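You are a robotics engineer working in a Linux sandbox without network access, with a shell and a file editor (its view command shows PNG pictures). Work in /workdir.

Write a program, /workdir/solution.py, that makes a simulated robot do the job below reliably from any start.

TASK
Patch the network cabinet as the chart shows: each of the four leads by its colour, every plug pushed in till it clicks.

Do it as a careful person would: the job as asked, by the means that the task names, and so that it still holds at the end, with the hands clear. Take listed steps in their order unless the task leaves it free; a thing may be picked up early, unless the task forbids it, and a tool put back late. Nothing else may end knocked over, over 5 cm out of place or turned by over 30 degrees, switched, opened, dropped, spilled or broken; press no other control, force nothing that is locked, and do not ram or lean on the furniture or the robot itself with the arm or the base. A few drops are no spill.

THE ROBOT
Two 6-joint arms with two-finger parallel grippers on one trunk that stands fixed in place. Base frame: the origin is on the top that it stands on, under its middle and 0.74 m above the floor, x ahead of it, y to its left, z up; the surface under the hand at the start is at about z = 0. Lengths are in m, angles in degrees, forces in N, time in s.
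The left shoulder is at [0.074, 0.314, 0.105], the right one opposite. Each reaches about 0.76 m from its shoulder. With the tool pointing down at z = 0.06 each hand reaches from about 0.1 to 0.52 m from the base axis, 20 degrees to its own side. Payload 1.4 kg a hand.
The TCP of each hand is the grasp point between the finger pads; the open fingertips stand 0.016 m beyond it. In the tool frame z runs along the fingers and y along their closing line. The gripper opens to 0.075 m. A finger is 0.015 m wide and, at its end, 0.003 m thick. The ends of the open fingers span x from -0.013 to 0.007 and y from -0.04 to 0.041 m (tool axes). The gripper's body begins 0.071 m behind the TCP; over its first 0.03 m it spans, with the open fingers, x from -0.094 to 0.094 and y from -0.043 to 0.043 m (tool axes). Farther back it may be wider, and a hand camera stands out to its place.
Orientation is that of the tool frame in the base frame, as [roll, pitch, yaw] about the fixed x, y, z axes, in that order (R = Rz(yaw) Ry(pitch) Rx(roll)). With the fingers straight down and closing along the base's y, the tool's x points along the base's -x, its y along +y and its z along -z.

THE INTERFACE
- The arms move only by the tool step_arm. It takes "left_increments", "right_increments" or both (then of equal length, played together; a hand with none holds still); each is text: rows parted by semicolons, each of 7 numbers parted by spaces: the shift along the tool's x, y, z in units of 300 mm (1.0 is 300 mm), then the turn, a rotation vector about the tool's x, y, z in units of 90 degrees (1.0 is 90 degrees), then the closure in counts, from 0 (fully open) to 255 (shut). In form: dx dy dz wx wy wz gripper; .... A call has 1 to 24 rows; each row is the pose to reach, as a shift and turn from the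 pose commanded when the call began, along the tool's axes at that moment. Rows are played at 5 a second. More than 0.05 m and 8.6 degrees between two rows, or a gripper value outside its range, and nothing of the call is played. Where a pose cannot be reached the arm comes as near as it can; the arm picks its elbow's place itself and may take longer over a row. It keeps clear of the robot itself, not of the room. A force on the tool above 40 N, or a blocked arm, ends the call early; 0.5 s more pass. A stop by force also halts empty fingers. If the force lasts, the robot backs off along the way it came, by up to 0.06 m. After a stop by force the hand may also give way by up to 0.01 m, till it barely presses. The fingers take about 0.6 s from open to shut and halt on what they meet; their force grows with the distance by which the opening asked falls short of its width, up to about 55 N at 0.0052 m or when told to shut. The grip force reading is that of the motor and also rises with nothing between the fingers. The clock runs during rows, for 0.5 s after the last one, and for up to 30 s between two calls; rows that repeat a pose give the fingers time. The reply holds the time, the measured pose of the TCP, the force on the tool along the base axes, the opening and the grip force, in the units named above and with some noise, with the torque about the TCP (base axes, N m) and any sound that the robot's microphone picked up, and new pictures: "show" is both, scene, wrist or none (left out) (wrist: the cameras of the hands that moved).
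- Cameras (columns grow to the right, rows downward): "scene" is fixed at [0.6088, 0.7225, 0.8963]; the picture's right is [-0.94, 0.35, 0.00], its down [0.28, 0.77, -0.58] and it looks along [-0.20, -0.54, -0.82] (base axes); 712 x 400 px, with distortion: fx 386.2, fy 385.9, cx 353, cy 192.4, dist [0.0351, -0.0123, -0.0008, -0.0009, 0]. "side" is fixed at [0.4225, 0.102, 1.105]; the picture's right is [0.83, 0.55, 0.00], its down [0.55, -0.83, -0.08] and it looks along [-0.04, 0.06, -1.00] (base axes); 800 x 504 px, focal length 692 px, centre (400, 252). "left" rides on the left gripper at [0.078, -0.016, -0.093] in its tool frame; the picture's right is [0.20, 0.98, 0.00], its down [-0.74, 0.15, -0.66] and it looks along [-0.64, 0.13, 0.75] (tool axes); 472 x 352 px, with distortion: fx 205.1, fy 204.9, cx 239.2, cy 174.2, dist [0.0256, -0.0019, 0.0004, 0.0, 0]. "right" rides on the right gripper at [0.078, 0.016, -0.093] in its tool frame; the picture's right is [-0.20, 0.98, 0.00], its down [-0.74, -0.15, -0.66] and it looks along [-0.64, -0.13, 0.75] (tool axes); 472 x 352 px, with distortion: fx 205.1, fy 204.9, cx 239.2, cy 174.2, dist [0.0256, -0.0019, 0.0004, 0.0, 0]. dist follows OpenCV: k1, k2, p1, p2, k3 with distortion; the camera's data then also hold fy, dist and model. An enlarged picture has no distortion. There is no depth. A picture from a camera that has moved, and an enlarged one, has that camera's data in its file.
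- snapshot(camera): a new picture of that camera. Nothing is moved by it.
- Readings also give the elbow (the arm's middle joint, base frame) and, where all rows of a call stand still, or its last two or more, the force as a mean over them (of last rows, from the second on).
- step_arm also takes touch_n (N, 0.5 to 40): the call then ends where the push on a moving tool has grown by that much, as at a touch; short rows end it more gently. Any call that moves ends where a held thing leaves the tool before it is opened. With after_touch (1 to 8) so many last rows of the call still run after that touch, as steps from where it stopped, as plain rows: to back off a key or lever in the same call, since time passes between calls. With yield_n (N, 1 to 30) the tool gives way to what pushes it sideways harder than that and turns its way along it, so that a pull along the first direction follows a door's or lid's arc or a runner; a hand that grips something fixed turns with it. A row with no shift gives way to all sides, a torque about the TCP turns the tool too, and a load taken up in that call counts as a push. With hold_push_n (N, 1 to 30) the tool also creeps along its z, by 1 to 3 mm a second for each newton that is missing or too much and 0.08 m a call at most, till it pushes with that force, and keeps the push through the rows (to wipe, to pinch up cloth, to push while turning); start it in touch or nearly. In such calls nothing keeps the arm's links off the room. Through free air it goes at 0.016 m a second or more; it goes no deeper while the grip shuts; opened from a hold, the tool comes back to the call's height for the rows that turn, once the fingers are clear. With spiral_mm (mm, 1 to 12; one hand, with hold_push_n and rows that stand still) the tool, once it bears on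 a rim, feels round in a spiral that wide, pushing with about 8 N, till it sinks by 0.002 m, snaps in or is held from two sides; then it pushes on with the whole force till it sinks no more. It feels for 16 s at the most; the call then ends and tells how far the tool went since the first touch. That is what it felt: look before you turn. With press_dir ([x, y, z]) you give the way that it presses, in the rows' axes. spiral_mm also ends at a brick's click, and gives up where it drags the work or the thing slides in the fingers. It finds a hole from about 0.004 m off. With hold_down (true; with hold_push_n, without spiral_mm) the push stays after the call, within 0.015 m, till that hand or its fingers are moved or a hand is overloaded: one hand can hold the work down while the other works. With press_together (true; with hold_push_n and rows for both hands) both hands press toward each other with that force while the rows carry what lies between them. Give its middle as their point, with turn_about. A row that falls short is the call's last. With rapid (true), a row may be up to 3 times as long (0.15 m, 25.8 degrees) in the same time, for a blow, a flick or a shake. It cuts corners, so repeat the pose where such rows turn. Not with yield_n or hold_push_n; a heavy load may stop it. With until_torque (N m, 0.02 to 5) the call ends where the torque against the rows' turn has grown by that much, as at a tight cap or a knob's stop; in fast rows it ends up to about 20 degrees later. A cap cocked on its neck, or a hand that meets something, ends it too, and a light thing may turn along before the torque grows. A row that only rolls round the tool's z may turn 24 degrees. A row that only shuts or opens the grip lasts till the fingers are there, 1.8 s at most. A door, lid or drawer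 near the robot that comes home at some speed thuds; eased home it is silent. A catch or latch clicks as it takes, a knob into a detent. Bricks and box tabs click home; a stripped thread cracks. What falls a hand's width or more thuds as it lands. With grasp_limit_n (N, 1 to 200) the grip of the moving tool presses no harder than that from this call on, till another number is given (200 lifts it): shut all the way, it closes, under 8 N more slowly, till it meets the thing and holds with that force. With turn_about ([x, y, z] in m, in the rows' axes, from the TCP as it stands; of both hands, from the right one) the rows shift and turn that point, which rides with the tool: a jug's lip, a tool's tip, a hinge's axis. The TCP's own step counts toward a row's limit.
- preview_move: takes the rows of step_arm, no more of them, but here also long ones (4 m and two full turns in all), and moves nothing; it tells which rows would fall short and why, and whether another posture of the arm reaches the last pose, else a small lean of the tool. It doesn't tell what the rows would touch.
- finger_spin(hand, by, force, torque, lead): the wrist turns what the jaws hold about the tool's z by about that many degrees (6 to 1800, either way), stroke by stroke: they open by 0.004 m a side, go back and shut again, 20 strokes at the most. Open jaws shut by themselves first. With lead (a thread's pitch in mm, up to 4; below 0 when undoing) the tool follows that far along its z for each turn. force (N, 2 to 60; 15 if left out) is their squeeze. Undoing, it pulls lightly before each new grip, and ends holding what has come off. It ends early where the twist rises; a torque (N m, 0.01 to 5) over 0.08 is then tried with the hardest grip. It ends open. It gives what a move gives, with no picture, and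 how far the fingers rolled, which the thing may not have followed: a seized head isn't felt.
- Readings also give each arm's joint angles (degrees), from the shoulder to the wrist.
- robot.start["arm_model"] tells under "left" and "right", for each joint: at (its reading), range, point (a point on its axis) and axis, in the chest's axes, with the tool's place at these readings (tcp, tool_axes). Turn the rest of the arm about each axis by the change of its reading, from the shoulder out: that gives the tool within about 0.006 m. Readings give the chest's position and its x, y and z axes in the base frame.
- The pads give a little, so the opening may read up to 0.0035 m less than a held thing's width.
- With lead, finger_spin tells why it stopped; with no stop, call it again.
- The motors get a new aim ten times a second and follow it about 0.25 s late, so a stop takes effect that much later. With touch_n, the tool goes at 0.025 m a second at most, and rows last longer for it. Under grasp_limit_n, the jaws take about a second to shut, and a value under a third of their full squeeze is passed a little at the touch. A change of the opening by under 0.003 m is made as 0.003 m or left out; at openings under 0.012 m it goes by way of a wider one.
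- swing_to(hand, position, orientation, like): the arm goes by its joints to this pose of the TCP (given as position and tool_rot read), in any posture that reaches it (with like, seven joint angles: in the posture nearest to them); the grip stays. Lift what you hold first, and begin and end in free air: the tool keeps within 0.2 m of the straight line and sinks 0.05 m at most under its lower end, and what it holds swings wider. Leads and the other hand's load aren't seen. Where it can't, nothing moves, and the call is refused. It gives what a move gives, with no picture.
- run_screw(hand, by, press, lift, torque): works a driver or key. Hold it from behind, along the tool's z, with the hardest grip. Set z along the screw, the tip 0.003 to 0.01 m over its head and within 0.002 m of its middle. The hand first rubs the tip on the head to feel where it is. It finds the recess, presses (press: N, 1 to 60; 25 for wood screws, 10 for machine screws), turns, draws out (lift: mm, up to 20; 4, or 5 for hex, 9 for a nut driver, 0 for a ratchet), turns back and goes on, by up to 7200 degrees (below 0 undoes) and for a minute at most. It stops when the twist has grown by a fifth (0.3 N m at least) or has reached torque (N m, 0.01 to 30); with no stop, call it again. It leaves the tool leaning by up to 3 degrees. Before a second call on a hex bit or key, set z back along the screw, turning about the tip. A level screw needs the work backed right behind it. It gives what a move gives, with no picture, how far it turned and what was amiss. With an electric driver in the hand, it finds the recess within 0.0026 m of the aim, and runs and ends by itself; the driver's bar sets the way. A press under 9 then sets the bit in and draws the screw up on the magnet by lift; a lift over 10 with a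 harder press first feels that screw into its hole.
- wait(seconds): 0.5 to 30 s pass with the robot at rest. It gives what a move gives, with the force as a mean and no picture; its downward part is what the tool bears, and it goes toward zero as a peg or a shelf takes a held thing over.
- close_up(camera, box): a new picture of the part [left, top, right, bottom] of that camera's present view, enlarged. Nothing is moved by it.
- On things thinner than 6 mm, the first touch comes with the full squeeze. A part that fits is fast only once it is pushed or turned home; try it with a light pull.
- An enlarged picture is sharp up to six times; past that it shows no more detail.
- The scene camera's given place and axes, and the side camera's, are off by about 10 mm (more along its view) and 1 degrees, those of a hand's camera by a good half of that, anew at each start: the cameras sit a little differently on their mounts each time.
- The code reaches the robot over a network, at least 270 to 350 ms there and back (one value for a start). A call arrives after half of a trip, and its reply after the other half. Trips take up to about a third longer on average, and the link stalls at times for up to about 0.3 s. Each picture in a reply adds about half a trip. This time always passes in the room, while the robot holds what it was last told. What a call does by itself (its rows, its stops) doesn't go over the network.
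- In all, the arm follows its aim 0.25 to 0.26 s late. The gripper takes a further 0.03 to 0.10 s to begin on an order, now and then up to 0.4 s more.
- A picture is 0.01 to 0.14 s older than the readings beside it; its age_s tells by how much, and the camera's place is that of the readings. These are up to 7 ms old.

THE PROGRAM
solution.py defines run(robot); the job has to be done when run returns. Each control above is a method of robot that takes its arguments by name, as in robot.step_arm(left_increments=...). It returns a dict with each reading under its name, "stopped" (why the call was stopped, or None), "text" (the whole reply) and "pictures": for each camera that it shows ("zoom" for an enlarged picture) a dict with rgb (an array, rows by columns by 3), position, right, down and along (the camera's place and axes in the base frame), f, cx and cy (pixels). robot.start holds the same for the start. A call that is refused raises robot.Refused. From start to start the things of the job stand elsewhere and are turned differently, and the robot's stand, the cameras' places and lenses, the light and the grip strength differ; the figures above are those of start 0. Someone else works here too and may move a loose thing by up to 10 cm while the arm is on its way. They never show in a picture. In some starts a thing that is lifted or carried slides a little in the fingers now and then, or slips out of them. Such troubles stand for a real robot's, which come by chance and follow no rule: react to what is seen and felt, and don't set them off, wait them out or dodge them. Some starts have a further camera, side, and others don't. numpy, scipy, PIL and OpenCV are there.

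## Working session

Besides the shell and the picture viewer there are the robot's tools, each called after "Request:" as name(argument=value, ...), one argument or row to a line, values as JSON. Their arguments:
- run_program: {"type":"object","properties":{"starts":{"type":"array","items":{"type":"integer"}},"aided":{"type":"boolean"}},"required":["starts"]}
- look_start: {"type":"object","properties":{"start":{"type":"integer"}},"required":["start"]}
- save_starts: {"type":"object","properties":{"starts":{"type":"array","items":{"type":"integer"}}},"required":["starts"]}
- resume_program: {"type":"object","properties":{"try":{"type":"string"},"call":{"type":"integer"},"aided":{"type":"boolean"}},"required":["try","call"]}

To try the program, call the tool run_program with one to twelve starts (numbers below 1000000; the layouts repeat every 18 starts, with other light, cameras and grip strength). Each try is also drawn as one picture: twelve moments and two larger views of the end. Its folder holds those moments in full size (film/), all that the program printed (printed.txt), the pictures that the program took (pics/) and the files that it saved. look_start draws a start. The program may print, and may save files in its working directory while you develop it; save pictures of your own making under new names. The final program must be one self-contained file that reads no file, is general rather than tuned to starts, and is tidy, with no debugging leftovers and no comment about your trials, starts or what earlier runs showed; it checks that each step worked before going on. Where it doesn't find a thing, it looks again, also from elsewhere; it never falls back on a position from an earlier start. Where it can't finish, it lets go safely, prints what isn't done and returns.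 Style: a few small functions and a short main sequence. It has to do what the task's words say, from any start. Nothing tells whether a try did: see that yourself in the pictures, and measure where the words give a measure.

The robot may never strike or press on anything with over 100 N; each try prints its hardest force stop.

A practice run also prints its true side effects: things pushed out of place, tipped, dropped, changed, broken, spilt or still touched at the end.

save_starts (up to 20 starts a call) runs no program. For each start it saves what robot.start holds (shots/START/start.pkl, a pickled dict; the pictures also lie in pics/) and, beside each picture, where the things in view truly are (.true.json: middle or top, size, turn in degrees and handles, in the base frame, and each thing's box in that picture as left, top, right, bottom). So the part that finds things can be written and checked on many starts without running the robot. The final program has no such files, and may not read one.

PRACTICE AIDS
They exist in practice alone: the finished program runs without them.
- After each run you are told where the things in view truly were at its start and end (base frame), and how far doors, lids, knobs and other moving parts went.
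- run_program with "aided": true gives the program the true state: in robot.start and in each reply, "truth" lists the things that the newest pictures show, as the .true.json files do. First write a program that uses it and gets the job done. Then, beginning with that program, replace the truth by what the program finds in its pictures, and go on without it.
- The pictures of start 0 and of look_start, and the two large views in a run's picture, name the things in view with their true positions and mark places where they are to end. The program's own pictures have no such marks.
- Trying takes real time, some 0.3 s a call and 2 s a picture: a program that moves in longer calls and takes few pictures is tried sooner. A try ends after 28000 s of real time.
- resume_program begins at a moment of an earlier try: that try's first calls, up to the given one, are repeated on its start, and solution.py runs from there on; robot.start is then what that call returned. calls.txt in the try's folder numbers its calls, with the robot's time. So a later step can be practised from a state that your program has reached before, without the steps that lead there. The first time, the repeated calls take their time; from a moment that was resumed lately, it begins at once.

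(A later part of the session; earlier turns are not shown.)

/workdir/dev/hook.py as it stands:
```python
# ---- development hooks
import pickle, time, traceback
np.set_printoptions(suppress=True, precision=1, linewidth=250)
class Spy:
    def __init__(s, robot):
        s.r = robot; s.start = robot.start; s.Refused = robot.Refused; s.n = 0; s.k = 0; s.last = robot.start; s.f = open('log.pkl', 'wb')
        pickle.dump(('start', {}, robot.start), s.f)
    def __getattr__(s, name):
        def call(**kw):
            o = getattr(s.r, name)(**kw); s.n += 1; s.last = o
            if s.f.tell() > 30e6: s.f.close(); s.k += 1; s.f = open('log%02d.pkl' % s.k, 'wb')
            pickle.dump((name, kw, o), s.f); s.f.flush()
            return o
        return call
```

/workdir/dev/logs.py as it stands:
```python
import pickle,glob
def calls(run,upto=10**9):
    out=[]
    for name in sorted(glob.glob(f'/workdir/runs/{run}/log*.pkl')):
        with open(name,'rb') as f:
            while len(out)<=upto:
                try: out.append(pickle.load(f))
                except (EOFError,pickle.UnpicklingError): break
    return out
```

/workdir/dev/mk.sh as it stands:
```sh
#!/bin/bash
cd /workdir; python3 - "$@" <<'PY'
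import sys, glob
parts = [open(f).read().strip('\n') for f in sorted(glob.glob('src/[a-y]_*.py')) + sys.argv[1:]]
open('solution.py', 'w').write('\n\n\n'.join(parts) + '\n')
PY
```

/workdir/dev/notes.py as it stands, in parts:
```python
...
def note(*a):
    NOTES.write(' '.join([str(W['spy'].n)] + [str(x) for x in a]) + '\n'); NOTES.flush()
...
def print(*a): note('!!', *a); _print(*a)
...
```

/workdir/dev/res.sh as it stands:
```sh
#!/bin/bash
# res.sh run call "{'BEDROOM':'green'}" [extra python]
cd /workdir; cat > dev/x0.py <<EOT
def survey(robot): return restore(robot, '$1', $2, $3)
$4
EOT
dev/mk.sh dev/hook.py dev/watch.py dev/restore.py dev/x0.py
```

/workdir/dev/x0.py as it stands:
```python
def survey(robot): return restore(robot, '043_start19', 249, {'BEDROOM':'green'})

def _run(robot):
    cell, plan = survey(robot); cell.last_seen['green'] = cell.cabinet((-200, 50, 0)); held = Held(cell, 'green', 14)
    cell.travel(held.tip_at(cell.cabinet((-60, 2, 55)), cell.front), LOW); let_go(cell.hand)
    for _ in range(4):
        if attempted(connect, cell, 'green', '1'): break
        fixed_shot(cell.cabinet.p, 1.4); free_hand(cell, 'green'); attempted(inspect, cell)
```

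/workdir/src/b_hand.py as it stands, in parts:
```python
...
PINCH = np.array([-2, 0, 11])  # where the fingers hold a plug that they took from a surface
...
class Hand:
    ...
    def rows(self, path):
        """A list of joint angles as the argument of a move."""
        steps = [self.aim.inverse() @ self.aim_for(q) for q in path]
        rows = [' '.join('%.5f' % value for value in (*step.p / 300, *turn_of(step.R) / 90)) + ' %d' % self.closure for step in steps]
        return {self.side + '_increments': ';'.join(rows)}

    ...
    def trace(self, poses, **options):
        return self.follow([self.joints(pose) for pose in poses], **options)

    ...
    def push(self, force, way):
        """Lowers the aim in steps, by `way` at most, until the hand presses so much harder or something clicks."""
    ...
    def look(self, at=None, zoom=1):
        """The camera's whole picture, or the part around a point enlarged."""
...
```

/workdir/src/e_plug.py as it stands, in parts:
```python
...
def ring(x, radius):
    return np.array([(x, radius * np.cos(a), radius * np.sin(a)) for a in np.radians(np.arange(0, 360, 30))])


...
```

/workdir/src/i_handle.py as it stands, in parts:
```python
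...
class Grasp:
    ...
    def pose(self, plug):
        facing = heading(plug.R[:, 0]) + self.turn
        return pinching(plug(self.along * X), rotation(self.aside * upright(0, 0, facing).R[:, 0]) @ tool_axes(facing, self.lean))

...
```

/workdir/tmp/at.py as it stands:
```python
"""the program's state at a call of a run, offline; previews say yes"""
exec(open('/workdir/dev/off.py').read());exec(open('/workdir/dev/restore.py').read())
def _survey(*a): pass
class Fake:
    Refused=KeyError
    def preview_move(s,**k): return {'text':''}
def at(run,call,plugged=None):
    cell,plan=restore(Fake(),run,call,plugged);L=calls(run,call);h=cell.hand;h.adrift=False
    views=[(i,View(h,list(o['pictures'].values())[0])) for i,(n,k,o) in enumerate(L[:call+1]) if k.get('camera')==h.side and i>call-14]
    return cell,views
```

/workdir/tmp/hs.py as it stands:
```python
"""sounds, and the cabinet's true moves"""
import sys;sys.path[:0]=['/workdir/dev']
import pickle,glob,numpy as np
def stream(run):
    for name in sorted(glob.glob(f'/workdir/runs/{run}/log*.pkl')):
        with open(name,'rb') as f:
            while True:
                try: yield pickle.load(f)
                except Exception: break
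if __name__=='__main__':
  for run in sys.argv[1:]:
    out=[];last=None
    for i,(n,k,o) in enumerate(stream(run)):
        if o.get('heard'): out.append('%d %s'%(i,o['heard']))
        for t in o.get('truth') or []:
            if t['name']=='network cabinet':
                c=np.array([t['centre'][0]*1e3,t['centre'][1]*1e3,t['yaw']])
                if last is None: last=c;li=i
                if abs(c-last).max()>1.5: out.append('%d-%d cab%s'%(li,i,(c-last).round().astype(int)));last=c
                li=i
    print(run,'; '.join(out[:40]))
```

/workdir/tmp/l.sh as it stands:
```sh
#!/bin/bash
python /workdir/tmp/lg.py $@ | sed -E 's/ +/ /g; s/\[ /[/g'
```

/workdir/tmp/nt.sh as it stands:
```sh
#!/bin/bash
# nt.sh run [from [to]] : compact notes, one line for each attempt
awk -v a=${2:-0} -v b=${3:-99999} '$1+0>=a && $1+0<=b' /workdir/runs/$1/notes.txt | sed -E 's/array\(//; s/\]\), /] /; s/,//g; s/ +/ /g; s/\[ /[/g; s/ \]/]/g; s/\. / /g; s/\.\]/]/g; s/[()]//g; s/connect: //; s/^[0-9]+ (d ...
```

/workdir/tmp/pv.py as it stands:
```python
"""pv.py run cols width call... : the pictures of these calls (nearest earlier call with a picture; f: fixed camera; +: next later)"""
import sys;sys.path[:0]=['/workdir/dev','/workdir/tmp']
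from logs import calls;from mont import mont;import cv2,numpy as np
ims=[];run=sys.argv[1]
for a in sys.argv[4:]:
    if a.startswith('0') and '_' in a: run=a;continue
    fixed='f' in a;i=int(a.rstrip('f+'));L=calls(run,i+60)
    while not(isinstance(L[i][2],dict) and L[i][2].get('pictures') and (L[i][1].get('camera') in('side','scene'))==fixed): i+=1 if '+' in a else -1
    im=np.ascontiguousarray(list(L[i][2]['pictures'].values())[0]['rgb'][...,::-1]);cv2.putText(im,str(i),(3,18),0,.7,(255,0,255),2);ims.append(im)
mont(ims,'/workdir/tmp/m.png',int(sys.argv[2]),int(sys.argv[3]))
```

View /workdir/tmp/m.png

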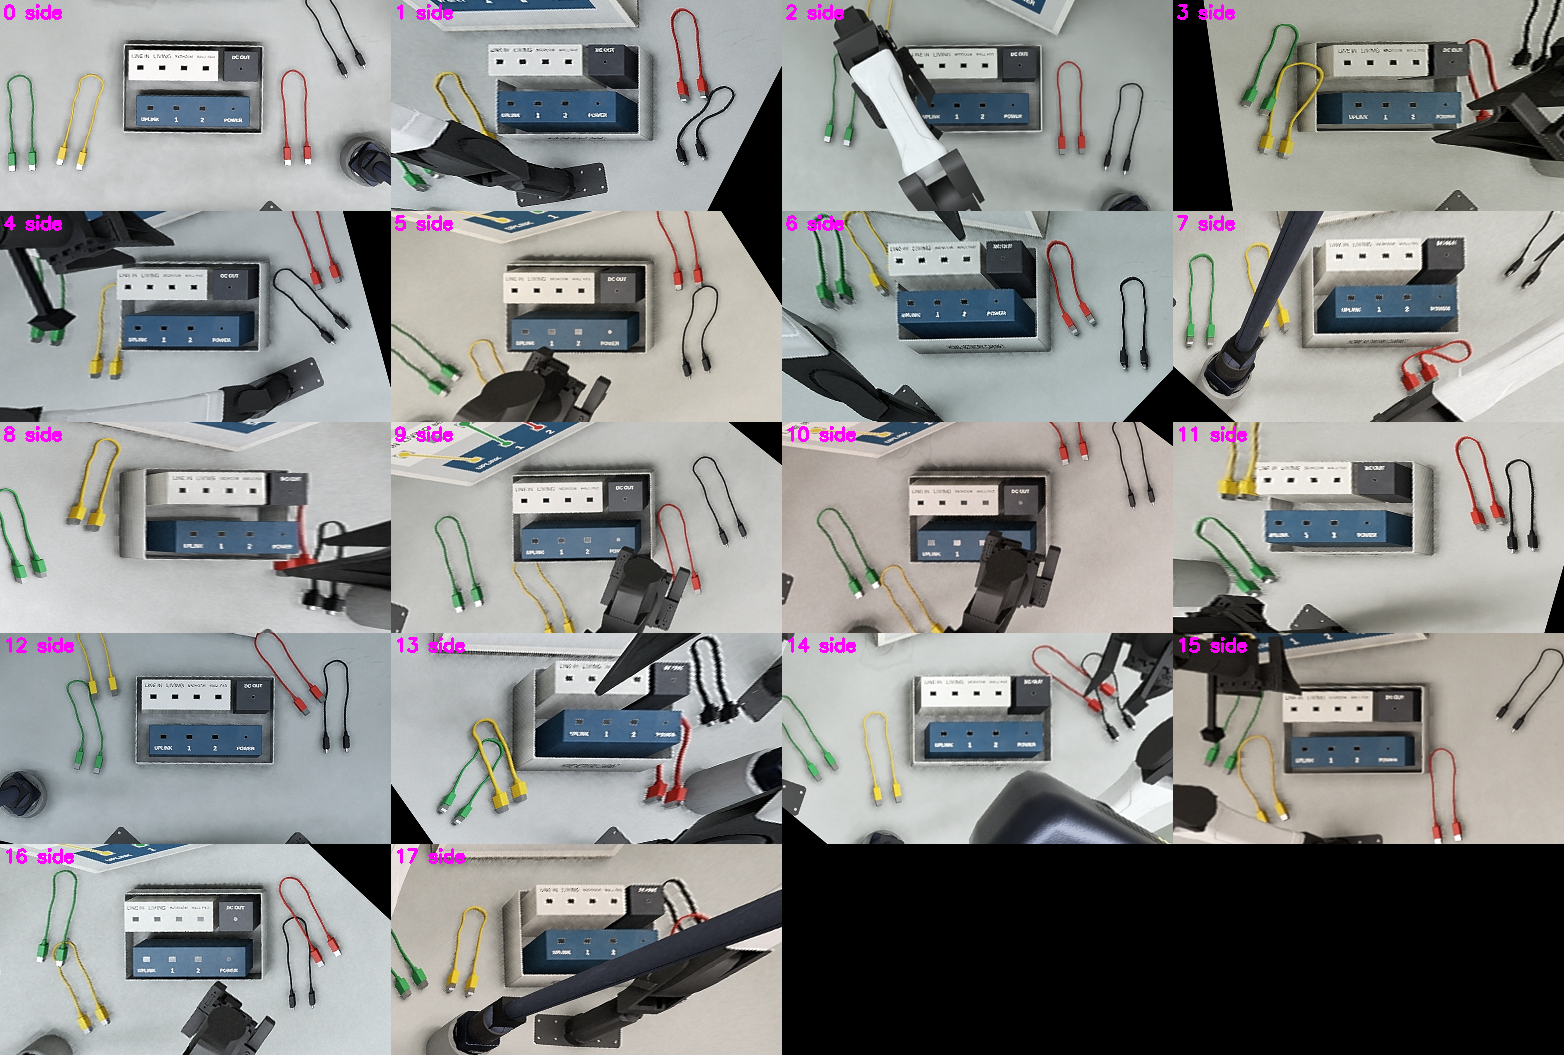

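```bash
cd /workdir && python3 tmp/hs.py 050_start49 050_start50 050_start41; V=1 tmp/nt.sh 050_start49 180 810 | sed 's/| true None//g'; python3 tmp/pv.py 050_start49 4 400 267+ 280 297 456 602 700 803 811
```

```text
050_start49 119 snap; 184 snap; 261 snap; 424 snap; 681 snap; 687 pop; 692 thud; 781 snap; 1286 thud; 1400 snap
050_start50 124 snap; 203 snap; 294 snap; 368 snap; 472 snap; 599 snap
050_start41 124 snap; 285 snap; 361 snap; 519 snap; 595 snap; 679 snap; 756 snap; 880 snap
dab [0.7 -0.3 -8.4]; press [0 0 -13] SNAP; 
187 red WALL PAD; 210 grasp [171 -143 5] az -13 cost 0 ; 225 held [4.6 -0.3 8.3] 91 ; 227 pivot 90 0 50 -4; 236 held [-3.6 -0.6 13.3] 18 ; mouth [0.6 0.8 -0.1] lean 19; dab [0.2 0.7 -8.4]; press [0 1 -12] SNAP; 
264 red 2; 280 grasp [165 31 17] az 32 cost 36 -28 0 0 -6 28 ; 289 !! the fingers do not get down to the plug; 
298 inspect 3; 
298 red 2; 319 grasp [165 31 15] az 32 cost 55 208 -10 0 8 28 ; 344 laid [220 60 0]; 360 grasp [206 67 10] az 61 cost 0 ; 387 held [2.1 -0 11.2] 88 R; 389 pivot 90 0 50 -4; 398 held [-5.6 -0.6 11.7] 18 R; mouth [-0.1 0.2 -0.5] lean 18; dab [1.1 0.5 -8.6]; press [1 1 -12] SNAP; 
427 yellow LINE IN; 439 grasp [-160 -137 5] az -1 cost 4 0 0 0 -6 21 ; 448 !! the fingers do not get down to the plug; 
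457 inspect 4; 
457 yellow LINE IN; 469 grasp [-138 -133 6] az 20 cost 10 0 6 0 -6 21 ; 490 held [8.9 -1 13.5] 102 ; 492 pivot -90 0 50 -4; 502 held [-6.9 -1.2 16.2] 25 ; mouth [1.8 0.2 0.4] lean 25; dab [-2.2 -0.1 -1.7]; dab [2.7 -0.3 -0]; dab [-2.5 0.1 -1.3]; dab [0.3 3 -0.2]; dab [0.7 -2.8 0]; dab [6.3 0.7 -0.1]; dab [-5.6 -0.2 0]; 573 held [-7.3 -1.3 16.6] 31 ; 575 pivot -90 0 50 -4; 582 !! the plug is not flat between the fingers; 598 laid [-120 -180 0]; 
603 inspect 4; 
603 yellow LINE IN; 616 grasp [-129 -178 9] az 133 cost 0 ; 642 held [1.7 0.1 11.6] 89 R; 645 pivot -90 0 50 -4; 654 held [-6.3 -0.6 13.5] 18 R; mouth [-1.2 -0.2 -0.5] lean 18; dab [0.7 0.7 -8.5]; press [0 1 -13] SNAP; 
684 yellow UPLINK; 700 grasp [-193 -28 7] az 14 cost 0 ; 715 held [4.2 -0.1 7.8] 81 ; 717 pivot -80 0 50 8; 725 held [-3.8 -0.1 15.3] 27 ; mouth [-2.7 2.4 -2.8] lean 27; dab [-0.4 0.3 -0.3]; dab [2.5 -0.4 0.3]; dab [-2.4 -0.6 0.1]; dab [-0.6 2.9 0.4]; dab [0.6 -3 -7.4]; press [0 -2 -13] SNAP; 
784 black DC OUT; 803 !! the way is blocked; 
```

View /workdir/tmp/m.png

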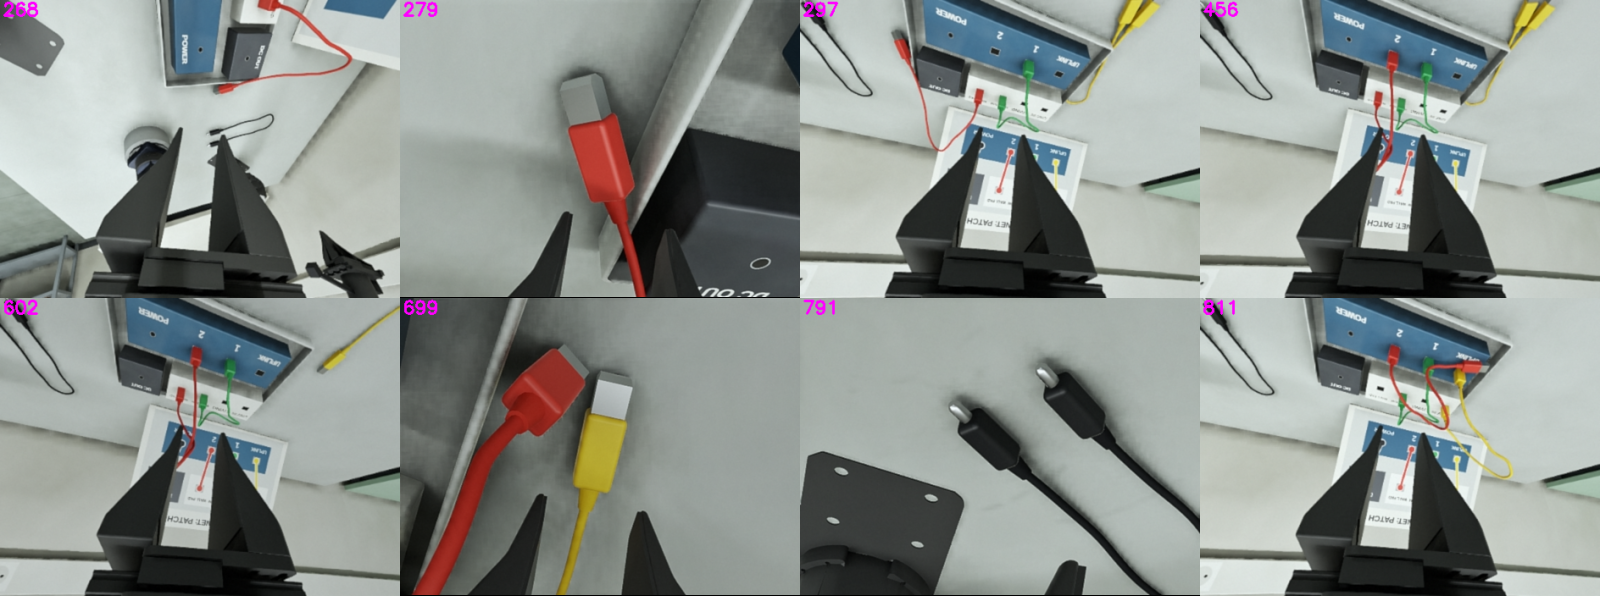

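```bash
cd /workdir && cat tmp/lg.py; tmp/l.sh 050_start49 645 700 | cut -c1-150 | awk 'NR<14 || NR>24'; tmp/l.sh 050_start49 784 806 p | cut -c1-260; python3 tmp/pv.py 050_start49 3 450 642 654 660+ 685+ 689+ 693+
```

```text
exec(open('/workdir/tmp/at.py').read())
run,a,b=sys.argv[1],int(sys.argv[2]),int(sys.argv[3]);L=calls(run,b)
import os
cell,_=restore(Fake(),open(f'/workdir/runs/{run}/parent').read() if os.path.exists(f'/workdir/runs/{run}/parent') else run,0);h=cell.hand;cab=cell.cabinet;side=h.side;h.read(L[0][2]);aim=h.reading
I=lambda x:np.round(x).astype(int)
for i,(n,k,o) in enumerate(L):
    if side+'_position' in o: h.read(o)
    if n=='swing_to': t=k['orientation'];aim=Pose(np.array(k['position'])*1e3,rotation(t[2]*Z)@rotation(t[1]*Y)@rotation(t[0]*X))
    if n=='preview_move' and i>=a and 'short' in o['text'] and len(sys.argv)>4: print(i,'preview',o['text'][22:150])
    if side+'_increments' in k and n=='step_arm':
        r=np.array(k[side+'_increments'].split(';')[-1].split(),float);aim=aim@Pose(r[:3]*300,rotation(r[3:6]*90));h.aim=aim;tg=h.target;oor='far as the arm can' in o['text']
        if o['stopped'] or oor: aim=h.reading
        elif 'hold_push_n' in k: aim=h.reading+-max(h.force[2],0)/1.2*Z
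        if i>=a: print(i,*[f'{a[:5]}={b}' for a,b in k.items() if 'incr' not in a and a!='press_dir'],I(cab.local(tg(PINCH))),'is',I(cab.local(h.pose(PINCH))),'F',I(h.force@cab.R),'%.1f'%h.gap,o.get('heard') or '',(o.get('stopped') or '').split('): ')[-1][:50],o['text'].split('far as the arm can: ')[1].split('\n')[0][:230] if oor else '')
print(I(h.q))
647 [-90 21 80] is [-89 20 80] F [-1 1 2] 11.0 
648 [-91 23 80] is [-90 21 79] F [1 0 0] 11.0 
649 grasp=4 [-91 23 80] is [-90 21 79] F [0 3 1] 11.8 
650 [-91 -25 39] is [-92 -8 43] F [1 0 3] 11.8 
651 [-91 -26 41] is [-93 -8 38] F [3 1 0] 12.0 
652 grasp=50 [-91 -26 41] is [-93 -8 39] F [0 6 3] 11.0 
653 [-91 2 92] is [-91 2 90] F [0 -1 -2] 11.0 
657 [-122 45 86] is [-120 42 86] F [0 0 -1] 11.0 
658 [-125 47 84] is [-123 45 84] F [1 -3 -3] 11.0 
659 [-124 47 79] is [-123 45 79] F [2 -4 -1] 11.0 
660 [-124 46 77] is [-122 45 76] F [0 2 0] 11.0 
662 [-124 46 74] is [-123 46 74] F [0 3 0] 11.0 
663 [-124 46 71] is [-123 46 72] F [-1 2 2] 11.0 
677 [-110 45 59] is [-108 45 62] F [0 0 7] 11.0 
678 [-110 45 57] is [-108 45 61] F [0 1 10] 11.0 
680 [-110 45 52] is [-108 44 57] F [2 -1 11] 11.0 
681 [-110 45 46] is [-108 44 55] F [2 0 18] 11.0 snap 
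682 [-108 44 55] is [-108 45 57] F [3 -4 0] 11.0 
683 grasp=200 [-108 44 55] is [-108 45 57] F [1 0 1] 28.1 
684 [-97 44 89] is [-96 43 87] F [-1 -1 -2] 28.1 
687 [-102 -39 225] is [-103 -40 223] F [1 0 -3] 28.1 pop 
692 [-181 -23 47] is [-179 -24 48] F [-1 2 1] 28.1 thud 
697 [-194 -22 44] is [-193 -21 45] F [0 1 1] 28.1 
[-8 31 80 68 91 21]
784 [-90 -58 87] is [-90 -59 86] F [0 1 0] 28.6 
787 [155 -127 227] is [156 -126 226] F [-1 1 -2] 28.6 
792 preview hort: row 17 (row 17: the arm would meet the robot's body; short by 0.011 m and 0.0 degrees; no clear posture reaches the last p
793 preview hort: row 18 (row 18: the arm would meet the robot's body; short by 0.009 m and 0.0 degrees; no clear posture reaches the last p
795 preview hort: row 13 (row 13: the arm would meet the robot's body; short by 0.008 m and 0.0 degrees; no clear posture reaches the last p
797 preview hort: row 13 (row 13: the arm would meet the robot's body; short by 0.008 m and 0.0 degrees; no clear posture reaches the last p
798 preview hort: row 20 (row 20: the arm would meet the robot's body; short by 0.01 m and 0.0 degrees; no clear posture reaches the last po
799 preview hort: row 13 (row 13: the arm would meet the robot's body; short by 0.005 m and 0.0 degrees; no clear posture reaches the last p
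800 preview hort: row 18 (row 18: the arm would meet the robot's body; short by 0.009 m and 0.0 degrees; no clear posture reaches the last p
801 preview hort: row 12, 13, 14, 15, 16, 17 (row 12: the arm would meet the other arm; short by 0.009 m and 1.0 degrees; no clear posture r
802 preview hort: row 12, 13, 14, 15, 16, 17, 18 (row 12: the arm would meet the other arm; short by 0.013 m and 1.0 degrees; no clear postu
804 [157 -125 242] is [158 -123 242] F [-1 -2 -3] 28.6 
806 grasp=200 [159 -121 248] is [160 -121 247] F [-1 0 0] 28.6 
[-76 -14 83 88 92 1]
```

View /workdir/tmp/m.png

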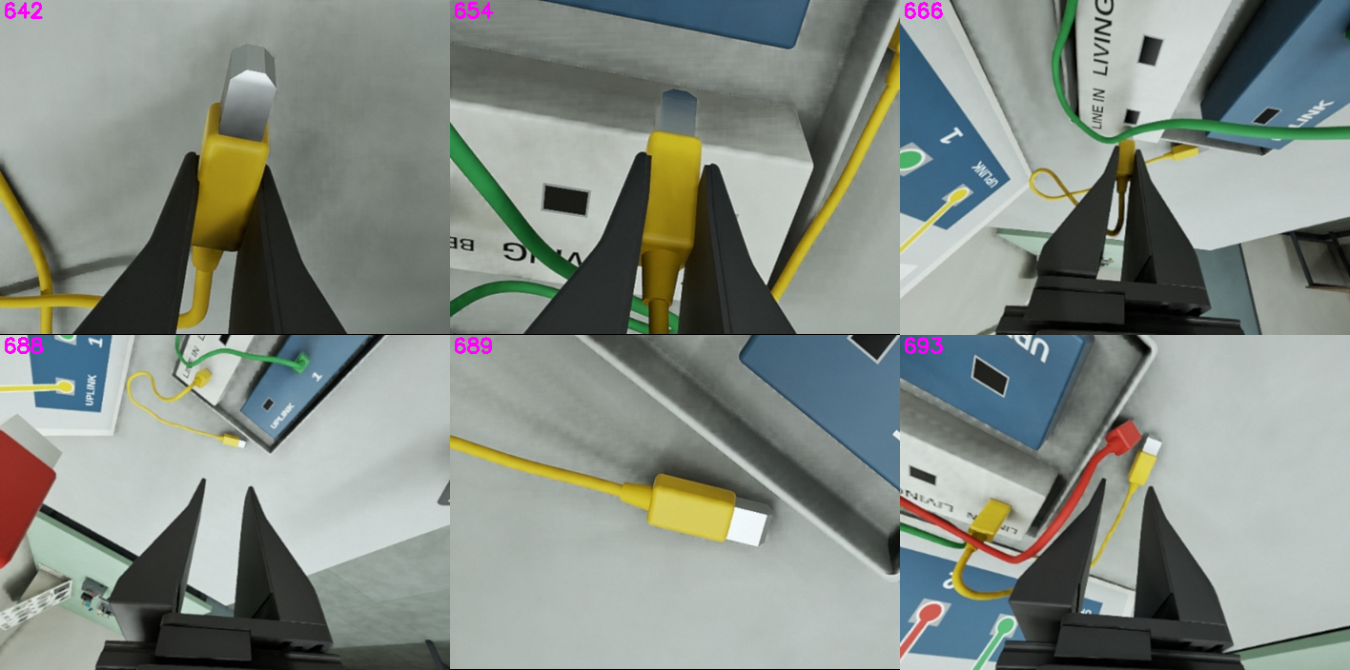

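```bash
cd /workdir && for a in "36 186 336" "38 623 790" "41 364 521" "48 328 447" "52 588 705"; do set -- $a; V=1 tmp/nt.sh 050_start$1 $2 $3 | sed 's/| true None//g'; done; python3 tmp/pv.py 050_start36 4 400 225 232+ 050_start41 402 409+ 050_start48 368 375+ 050_start50 414 421+ 050_start49 725 732+ 050_start38 661 668+
```

```text
186 red WALL PAD; 199 grasp [208 -139 5] az 2 cost 0 ; 214 held [2.7 -0.2 8.8] 90 ; 216 pivot 90 0 50 -4; 225 held [-5.1 -0.8 13.4] 21 ; mouth [-0.9 2 0.7] lean 21; dab [-1.5 -0.2 -1.2]; dab [2.6 0.2 -1.3]; dab [-3.1 -0 -0.7]; dab [0.9 2.7 -0.3]; dab [-0.2 -3.8 -0.2]; dab [5.5 0.5 -0.3]; dab [-5.5 0.2 -0.4]; 298 held [-6.9 -0.6 15.4] 27 ; 300 pivot 90 0 50 -4; 308 held [-6.3 -0.7 12.5] 14 ; mouth [-0.3 1.7 1.8] lean 14; dab [-0.3 -0.1 -7.7]; press [-0 -1 -13] SNAP; 

623 black POWER; 634 grasp [219 36 5] az 34 cost 0 ; 648 held [2.7 0.2 10.8] 95 ; 650 pivot 70 0 50 8; 661 held [-3.1 0.5 15.6] 30 ; mouth [-3.5 -1.6 -2.5] lean 31; dab [-1 1.4 -1.2]; dab [3 -0.6 0.4]; dab [-3.6 0.1 0]; dab [-1.2 2.5 -1.5]; dab [-0.1 -3.2 -0.1]; dab [6.6 -0.7 0.3]; dab [-6.7 -0.1 -0]; 732 held [-3.1 0.5 15.6] 31 ; 734 pivot 70 0 50 8; 746 held [-3.3 0.4 14.6] 34 ; mouth [-1.8 0.1 -1.3] lean 35; dab [-0.5 -0.2 -1.6]; dab [1.1 0.7 -4.4]; press [1 1 -8] SNAP; 
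787 inspect 8; 787 !! All four leads are patched.; 

364 red 2; 375 grasp [251 67 5] az 7 cost 31 0 14 17 -6 28 ; 391 held [9.2 0.5 9.4] 108 ; 393 pivot 90 0 50 8; 402 held [-4.6 0.8 14.4] 32 ; mouth [0.9 -0.6 -0.2] lean 33; dab [-0.6 -0.3 -1.2]; dab [3 -0.5 -0.9]; dab [-2.4 0.3 0.2]; dab [0.2 3.4 -0.1]; dab [0.2 -3.3 -0.1]; dab [5.9 1.2 0.1]; dab [-6.1 -1.4 -0]; 471 held [-5.7 0.7 16.3] 31 ; 473 pivot 90 0 50 8; 481 held [-5.2 0.8 15.3] 28 ; mouth [0.1 -0.8 -0.4] lean 28; dab [-0.2 0.6 -3]; press [-3 -0 -16] SNAP; 

328 yellow LINE IN; 341 grasp [-202 83 5] az 11 cost 0 ; 357 held [5.7 0.1 7.7] 92 ; 359 pivot -90 0 50 -4; 368 held [-3 0.3 15.3] 26 ; mouth [-2.6 -0.9 -2] lean 26; dab [-0.2 0.1 -0.1]; dab [2.6 0 -0.5]; dab [-2.7 0.5 -0]; dab [-0 3 0.1]; dab [-0.2 -3 -0.4]; dab [6.3 0.1 -6.4]; press [1 1 -13] SNAP; 

588 black POWER; 604 grasp [202 19 5] az 21 cost 8 0 0 8 -6 28 ; 620 held [8.3 -0.4 15.7] 87 ; 622 pivot 70 0 50 8; 636 held [-1.5 -0.6 23.6] 24 ; mouth [-3.9 1.3 -3.8] lean 24; dab [-1 -0.2 -1.1]; dab [4.1 -0.2 0]; dab [-1.4 0 -0.6]; dab [-0.1 2.5 0.2]; dab [0.5 -0.8 -4.4]; press [1 0 -8] SNAP; 
702 inspect 8; 702 !! All four leads are patched.; 
```

View /workdir/tmp/m.png

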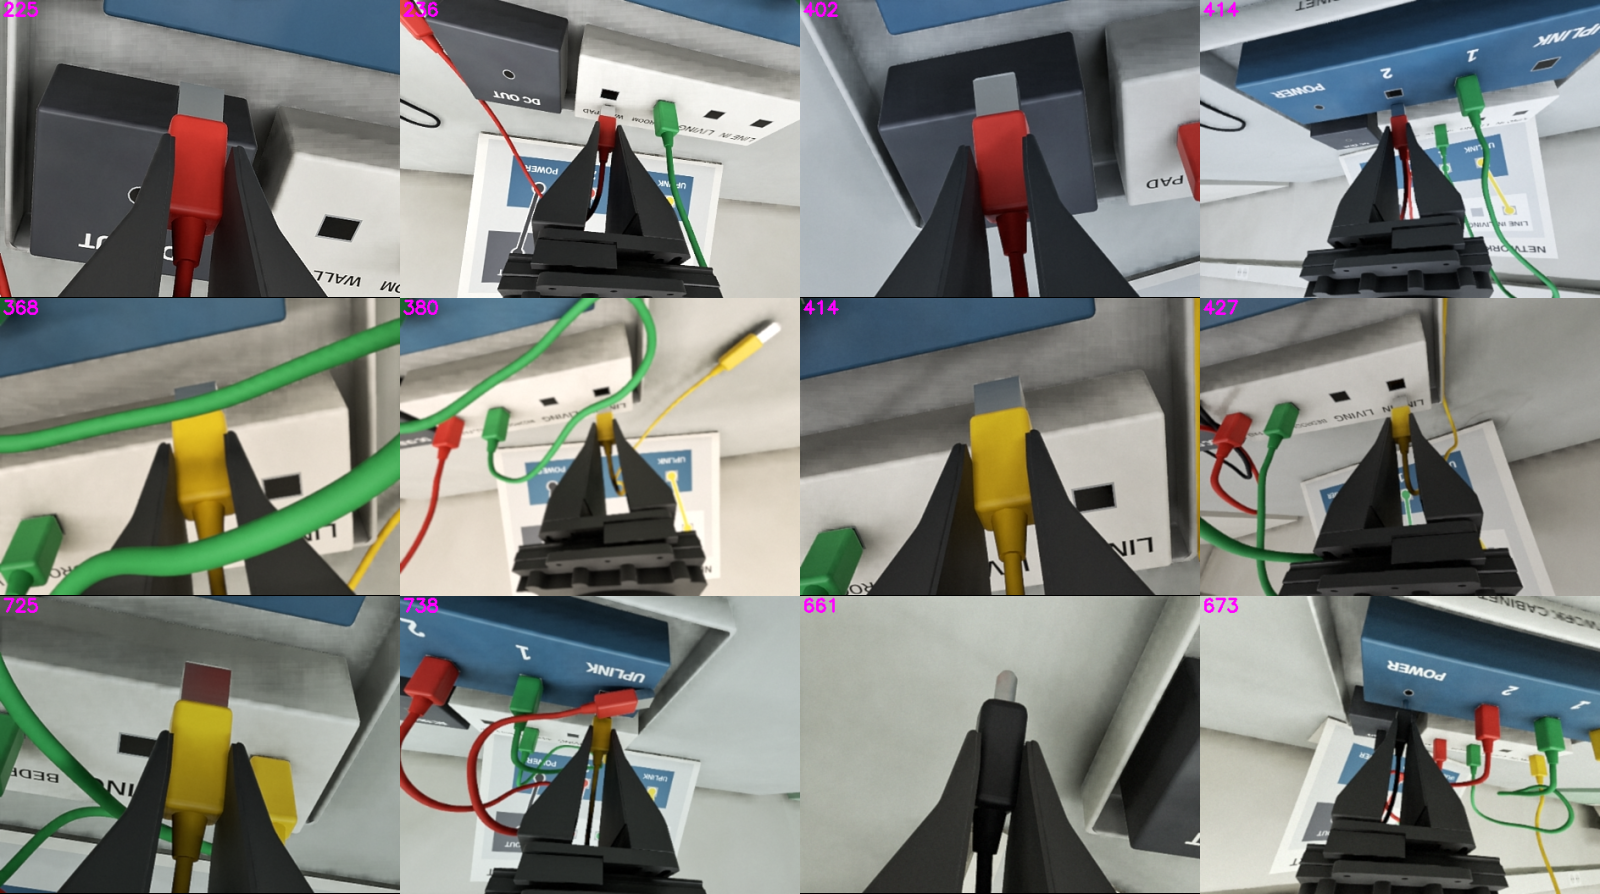

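```bash
cd /workdir && grep -n "dab" runs/050_start36/notes.txt | sed -n 3,4p; grep "dab" runs/050_start41/notes.txt | awk '$1>400' | head -2; grep "dab" runs/050_start38/notes.txt | awk '$1>660' | head -2; tmp/l.sh 050_start36 228 246; cat > tmp/t61.py <<'EOF'
import sys,glob;sys.path[:0]=['/workdir/tmp']
from hs import stream
import numpy as np
for d in sorted(glob.glob('/workdir/runs/050*')+glob.glob('/workdir/runs/043*')+glob.glob('/workdir/runs/041*')):
    run=d.split('/')[-1];prev=None;out=[];pg=0
    for i,(n,k,o) in enumerate(stream(run)):
        if n!='step_arm': continue
        side='left' if 'left_increments' in k else 'right';rows=[np.array(r.split(),float) for r in k[side+'_increments'].split(';')]
        if prev and prev[0].get('grasp_limit_n')==50 and abs(np.linalg.norm(rows[-1][:3])*300-20)<.6:
            out.append('%.0f/%.0f'%(o[side+'_contact_force'][2],1e3*(o[side+'_position'][2]-prev[1][side+'_position'][2])))
        prev=(k,{a:b for a,b in o.items() if a!='pictures'})
    print(run,*out)
EOF
python3 tmp/t61.py
```

```text
24:245   dab [-1.5 -0.2 -1.2]
25:255   dab [ 2.6  0.2 -1.3]
422   dab [-0.6 -0.3 -1.2]
430   dab [ 3.  -0.5 -0.9]
681   dab [-1.   1.4 -1.2]
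688   dab [ 3.  -0.6  0.4]
228 [25 56 87] is [24 55 86] F [0 3 1] 13.4 
229 [27 58 84] is [26 57 85] F [0 -3 -1] 13.4 
230 [26 58 79] is [25 57 80] F [-1 1 1] 13.4 
231 [26 57 75] is [26 55 75] F [-1 3 0] 13.4 
233 [26 57 72] is [26 56 73] F [-1 2 0] 13.4 
234 [26 57 70] is [26 57 71] F [-1 0 1] 13.4 
235 [26 57 67] is [26 56 71] F [-1 2 9] 13.4 
237 [26 56 84] is [25 56 83] F [0 1 -2] 13.4 
238 [28 42 82] is [28 42 81] F [-1 5 1] 13.4 
239 [27 43 79] is [27 42 78] F [-1 3 1] 13.4 
240 [27 43 75] is [28 43 76] F [0 -2 0] 13.4 
242 [27 43 72] is [28 42 74] F [0 0 1] 13.4 
243 [27 43 70] is [28 43 71] F [-1 0 0] 13.4 
244 [27 43 67] is [27 44 70] F [-1 1 8] 13.4 
245 [27 43 66] is [27 44 70] F [-1 1 10] 13.4 
246 [27 44 84] is [27 44 84] F [1 1 -1] 13.4 
[-31 18 90 54 97 15]
041_start19 -1/19 -1/17 -1/18 -2/17 -1/19 -1/17 -2/18 -2/19 -1/17 -2/18 -2/19 -1/19 -2/18
041_start22 -1/19 -2/18 -2/17 -2/19 -1/19 -2/18 -2/17 -2/17 -2/18 -2/19
041_start24 -1/18 -3/18 -2/18 -1/19 -2/17 -1/17 -1/18 -2/21 -2/20 -2/18
041_start27 -2/18 -1/20 -2/18 -2/19 -1/18 -1/18 -2/18 -1/17 -1/20
041_start28 -2/18 -2/18 -2/19 -1/18 -1/21 -0/19
041_start29 -1/18 -2/18 -2/19 -1/16 -2/18 1/18 -2/17 -2/18 -2/17 -2/17
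043_start19 -2/19 -2/18 -2/18 -2/19 -1/17 -2/18 -2/18 -3/19 -2/18 -2/19 -1/19
043_start24 -2/18 -2/18 -2/18 -2/18 -1/18 -2/18 -1/18 -2/20 -2/17
043_start28 -3/17 -1/18 -2/19 -0/19 0/18 -2/19 -1/19 -2/18 -1/16
043_start33 -2/17 -1/18 -2/18 -2/18 -1/18 -2/19 -3/18 -2/21 -2/17
043_start35 -2/16 -1/18 -2/17 -2/19 -2/19 -1/18 -1/19 -2/18 -2/18 -1/18
050_start36 -2/18 0/19 -1/19 -2/18 -2/18 -2/18 -2/18 -2/16 -1/17
050_start38 -1/17 -2/17 -2/17 -2/18 -1/19 -2/19 -2/20 -1/17 -2/17
050_start41 -2/17 -3/20 -2/15 -1/19 -1/19 -2/19 -2/19 -2/18 -2/23 -1/19
050_start48 -2/19 -3/18 -1/18 -2/21 -2/17 -2/18 -2/21 -2/18
050_start49 -2/18 -1/17 -2/19 -2/14 -2/18 -1/18 -2/19 -2/19 -2/18 -2/19 -2/16
050_start50 -2/19 -1/20 -2/16 -1/18 -2/18 -21/11 -2/17 -2/20 -2/19 -23/5 -23/8 -1/17 -2/18
050_start52 -1/18 -2/17 -1/21 -2/19 -2/19 -2/18 -1/17 -2/18
```

```bash
cd /workdir && cat > dev/x1.py <<'EOF'
def _run(robot):
    cell, plan = survey(robot); hand = cell.hand; hand.adrift = False; first = hand.pose(PINCH)
    say = lambda *a: note(*a, (hand.pose(PINCH) - first) @ cell.cabinet.R, hand.force @ cell.cabinet.R)
    hand.look(hand.pose((0, 0, 30)), 4)
    for radius in (4, 7, 10):
        hand.trace([hand.target + point for point in (*ring(0, radius)[:, [1, 2, 0]], 0 * Z)]); say('stirred', radius)
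        hand.push(10 - hand.force[2], 5); say('pushed')
        hand.look(hand.pose((0, 0, 30)), 4)
EOF
dev/res.sh 050_start36 245 "{}" "$(cat dev/x1.py)"
```

```text
(no output)
```

Request:
resume_program(
  try="050_start36",
  call=245,
)

```text
start 36: the program ran to its end; ended at 307 s after 15 calls; force stops 0; side effects: net red lead a is still touched; net red lead is still touched; picture: runs/051_start36/film.png
truly, at the start (base frame, m): yellow lead middle [0.531, 0.318, 0.003]; yellow plug middle [0.501, 0.425, 0.006], turned -153.0 degrees; yellow plug middle [0.462, 0.405, 0.006], turned -153.0 degrees; green lead middle [0.632, 0.413, 0.003]; green plug middle [0.574, 0.507, 0.006], turned -137.0 degrees; green plug middle [0.542, 0.476, 0.006], turned -137.0 degrees; red lead middle [0.192, 0.008, 0.003]; red plug middle [0.133, 0.101, 0.006], turned -136.0 degrees; red plug middle [0.101, 0.07, 0.006], turned -136.0 degrees; black lead middle [0.257, -0.179, 0.003]; black plug middle [0.167, -0.119, 0.006], turned -112.0 degrees; black plug middle [0.15, -0.16, 0.006], turned -112.0 degrees; patch chart middle [0.591, -0.086, 0.133], turned -137.0 degrees; network cabinet middle [0.381, 0.13, 0.021], turned -139.0 degrees
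truly, at the end (base frame, m): yellow lead middle [0.528, 0.317, 0.003]; yellow plug middle [0.501, 0.424, 0.006], turned -153.0 degrees; yellow plug middle [0.462, 0.405, 0.006], turned -153.0 degrees; green lead middle [0.436, 0.151, 0.152]; green plug middle [0.382, 0.183, 0.055], turned -139.0 degrees; green plug middle [0.426, 0.109, 0.056], turned -139.0 degrees; red lead middle [0.396, -0.009, 0.084]; red plug middle [0.392, 0.078, 0.059], turned -139.0 degrees; red plug middle [0.276, -0.009, 0.014], turned -95.0 degrees; black lead middle [0.257, -0.179, 0.003]; black plug middle [0.167, -0.119, 0.006], turned -112.0 degrees; black plug middle [0.15, -0.16, 0.006], turned -112.0 degrees; network cabinet middle [0.381, 0.13, 0.021], turned -139.0 degrees; patch chart middle [0.591, -0.086, 0.133], turned -137.0 degrees
```

```bash
cd /workdir && cat runs/051*/notes.txt; dev/res.sh 050_start41 422 "{}" "$(cat dev/x1.py)"
```

```text
0 survey left 
2 stirred 4 [-1.5 -1.1 -2.4] [0.1 3.1 4.2]
6 pushed [-0.8 -1.2 -5. ] [-0.3  1.2  7.1]
8 stirred 7 [-1.2 -1.2 -6.2] [-0.9  1.5  7.6]
11 pushed [-0.9 -1.4 -6.7] [-0.1  0.6 10.8]
13 stirred 10 [-1.3 -1.8 -7.7] [-0.5  1.6 10.1]
14 pushed [-1.3 -1.8 -7.7] [-0.5  1.6 10.1]
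```

Request:
resume_program(
  try="050_start41",
  call=422,
)

```text
start 41: the program ran to its end; ended at 529 s after 14 calls; force stops 0; side effects: net red lead b is still touched; net red lead is still touched; picture: runs/052_start41/film.png
truly, at the start (base frame, m): yellow lead middle [0.208, -0.05, 0.003]; yellow plug middle [0.129, -0.127, 0.006], turned -34.0 degrees; yellow plug middle [0.165, -0.152, 0.006], turned -34.0 degrees; green lead middle [0.163, 0.137, 0.003]; green plug middle [0.126, 0.033, 0.006], turned -8.0 degrees; green plug middle [0.17, 0.026, 0.006], turned -8.0 degrees; red lead middle [0.68, -0.257, 0.003]; red plug middle [0.589, -0.312, 0.006], turned -54.0 degrees; red plug middle [0.615, -0.348, 0.006], turned -54.0 degrees; black lead middle [0.532, -0.394, 0.003]; black plug middle [0.425, -0.424, 0.006], turned -45.0 degrees; black plug middle [0.456, -0.455, 0.006], turned -45.0 degrees; network cabinet middle [0.44, -0.16, 0.021], turned -61.0 degrees; patch chart middle [0.684, -0.021, 0.133], turned -46.0 degrees
truly, at the end (base frame, m): yellow lead middle [0.208, -0.05, 0.003]; yellow plug middle [0.129, -0.127, 0.006], turned -34.0 degrees; yellow plug middle [0.165, -0.152, 0.006], turned -34.0 degrees; green lead middle [0.437, -0.113, 0.155]; green plug middle [0.388, -0.148, 0.055], turned -61.0 degrees; green plug middle [0.47, -0.121, 0.055], turned -61.0 degrees; red lead middle [0.497, -0.187, 0.146]; red plug middle [0.492, -0.16, 0.055], turned -61.0 degrees; red plug middle [0.416, -0.196, 0.061], turned -61.0 degrees; black lead middle [0.532, -0.395, 0.003]; black plug middle [0.425, -0.424, 0.006], turned -45.0 degrees; black plug middle [0.456, -0.455, 0.006], turned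 -45.0 degrees; network cabinet middle [0.44, -0.16, 0.021], turned -61.0 degrees; patch chart middle [0.684, -0.021, 0.133], turned -46.0 degrees
```

```bash
cd /workdir && cat runs/052*/notes.txt; dev/res.sh 050_start38 681 "{}" "$(cat dev/x1.py)"
```

```text
0 survey right 
2 stirred 4 [ 0.1  0.4 -1.5] [1.4 1.6 5.2]
6 pushed [ 0.   0.6 -4.5] [-1.1 -3.9  8.6]
8 stirred 7 [ 0.1  0.7 -4.9] [ 1.7 -2.5  8.8]
10 pushed [-0.1  0.7 -5.2] [ 1.  -2.8 10.5]
12 stirred 10 [ 0.1  0.4 -5.6] [ 0.8 -3.6 11.9]
13 pushed [ 0.1  0.4 -5.6] [ 0.8 -3.6 11.9]
```

Request:
resume_program(
  try="050_start38",
  call=681,
)

```text
start 38: the program ran to its end; ended at 782 s after 13 calls; force stops 0; side effects: net black lead b is still touched; picture: runs/053_start38/film.png
truly, at the start (base frame, m): yellow lead middle [0.659, 0.252, 0.003]; yellow plug middle [0.589, 0.337, 0.006], turned -129.0 degrees; yellow plug middle [0.561, 0.303, 0.006], turned -129.0 degrees; green lead middle [0.554, 0.399, 0.003]; green plug middle [0.48, 0.479, 0.006], turned -130.0 degrees; green plug middle [0.452, 0.445, 0.006], turned -130.0 degrees; red lead middle [0.291, -0.029, 0.003]; red plug middle [0.206, 0.041, 0.006], turned -118.0 degrees; red plug middle [0.185, 0.002, 0.006], turned -118.0 degrees; black lead middle [0.188, -0.117, 0.003]; black plug middle [0.123, -0.03, 0.006], turned -132.0 degrees; black plug middle [0.094, -0.063, 0.006], turned -132.0 degrees; network cabinet middle [0.403, 0.156, 0.021], turned -119.0 degrees; patch chart middle [0.648, -0.027, 0.133], turned -145.0 degrees
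truly, at the end (base frame, m): yellow lead middle [0.473, 0.249, 0.156]; yellow plug middle [0.412, 0.254, 0.055], turned -119.0 degrees; yellow plug middle [0.496, 0.232, 0.055], turned -118.0 degrees; green lead middle [0.452, 0.192, 0.109]; green plug middle [0.385, 0.205, 0.055], turned -119.0 degrees; green plug middle [0.452, 0.151, 0.055], turned -119.0 degrees; red lead middle [0.409, 0.096, 0.11]; red plug middle [0.431, 0.112, 0.055], turned -119.0 degrees; red plug middle [0.359, 0.157, 0.055], turned -118.0 degrees; black lead middle [0.377, 0.062, 0.156]; black plug middle [0.395, 0.047, 0.057], turned -118.0 degrees; black plug middle [0.33, 0.099, 0.061], turned -29.0 degrees; network cabinet middle [0.403, 0.156, 0.021], turned -119.0 degrees; patch chart middle [0.648, -0.027, 0.133], turned -145.0 degrees
```

```bash
cd /workdir && cat runs/053*/notes.txt; python3 tmp/pv.py 051_start36 4 380 1 3+ 052_start41 1 3+ 053_start38 1 3+
```

```text
0 survey left 
2 stirred 4 [-1.1  0.5 -0.4] [ 0.9 -1.1 10.1]
3 pushed [-1.1  0.5 -0.4] [ 0.9 -1.1 10.1]
5 stirred 7 [-0.7  0.3 -1.2] [ 1.1 -0.9  7.7]
7 pushed [-0.4 -0.  -2. ] [ 0.5 -2.6 10.2]
9 stirred 10 [ 0.1 -0.1 -2.5] [ 0.5 -0.1  8.4]
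12 pushed [-0.6 -0.1 -3.4] [ 0.3 -3.7 14.5]
```

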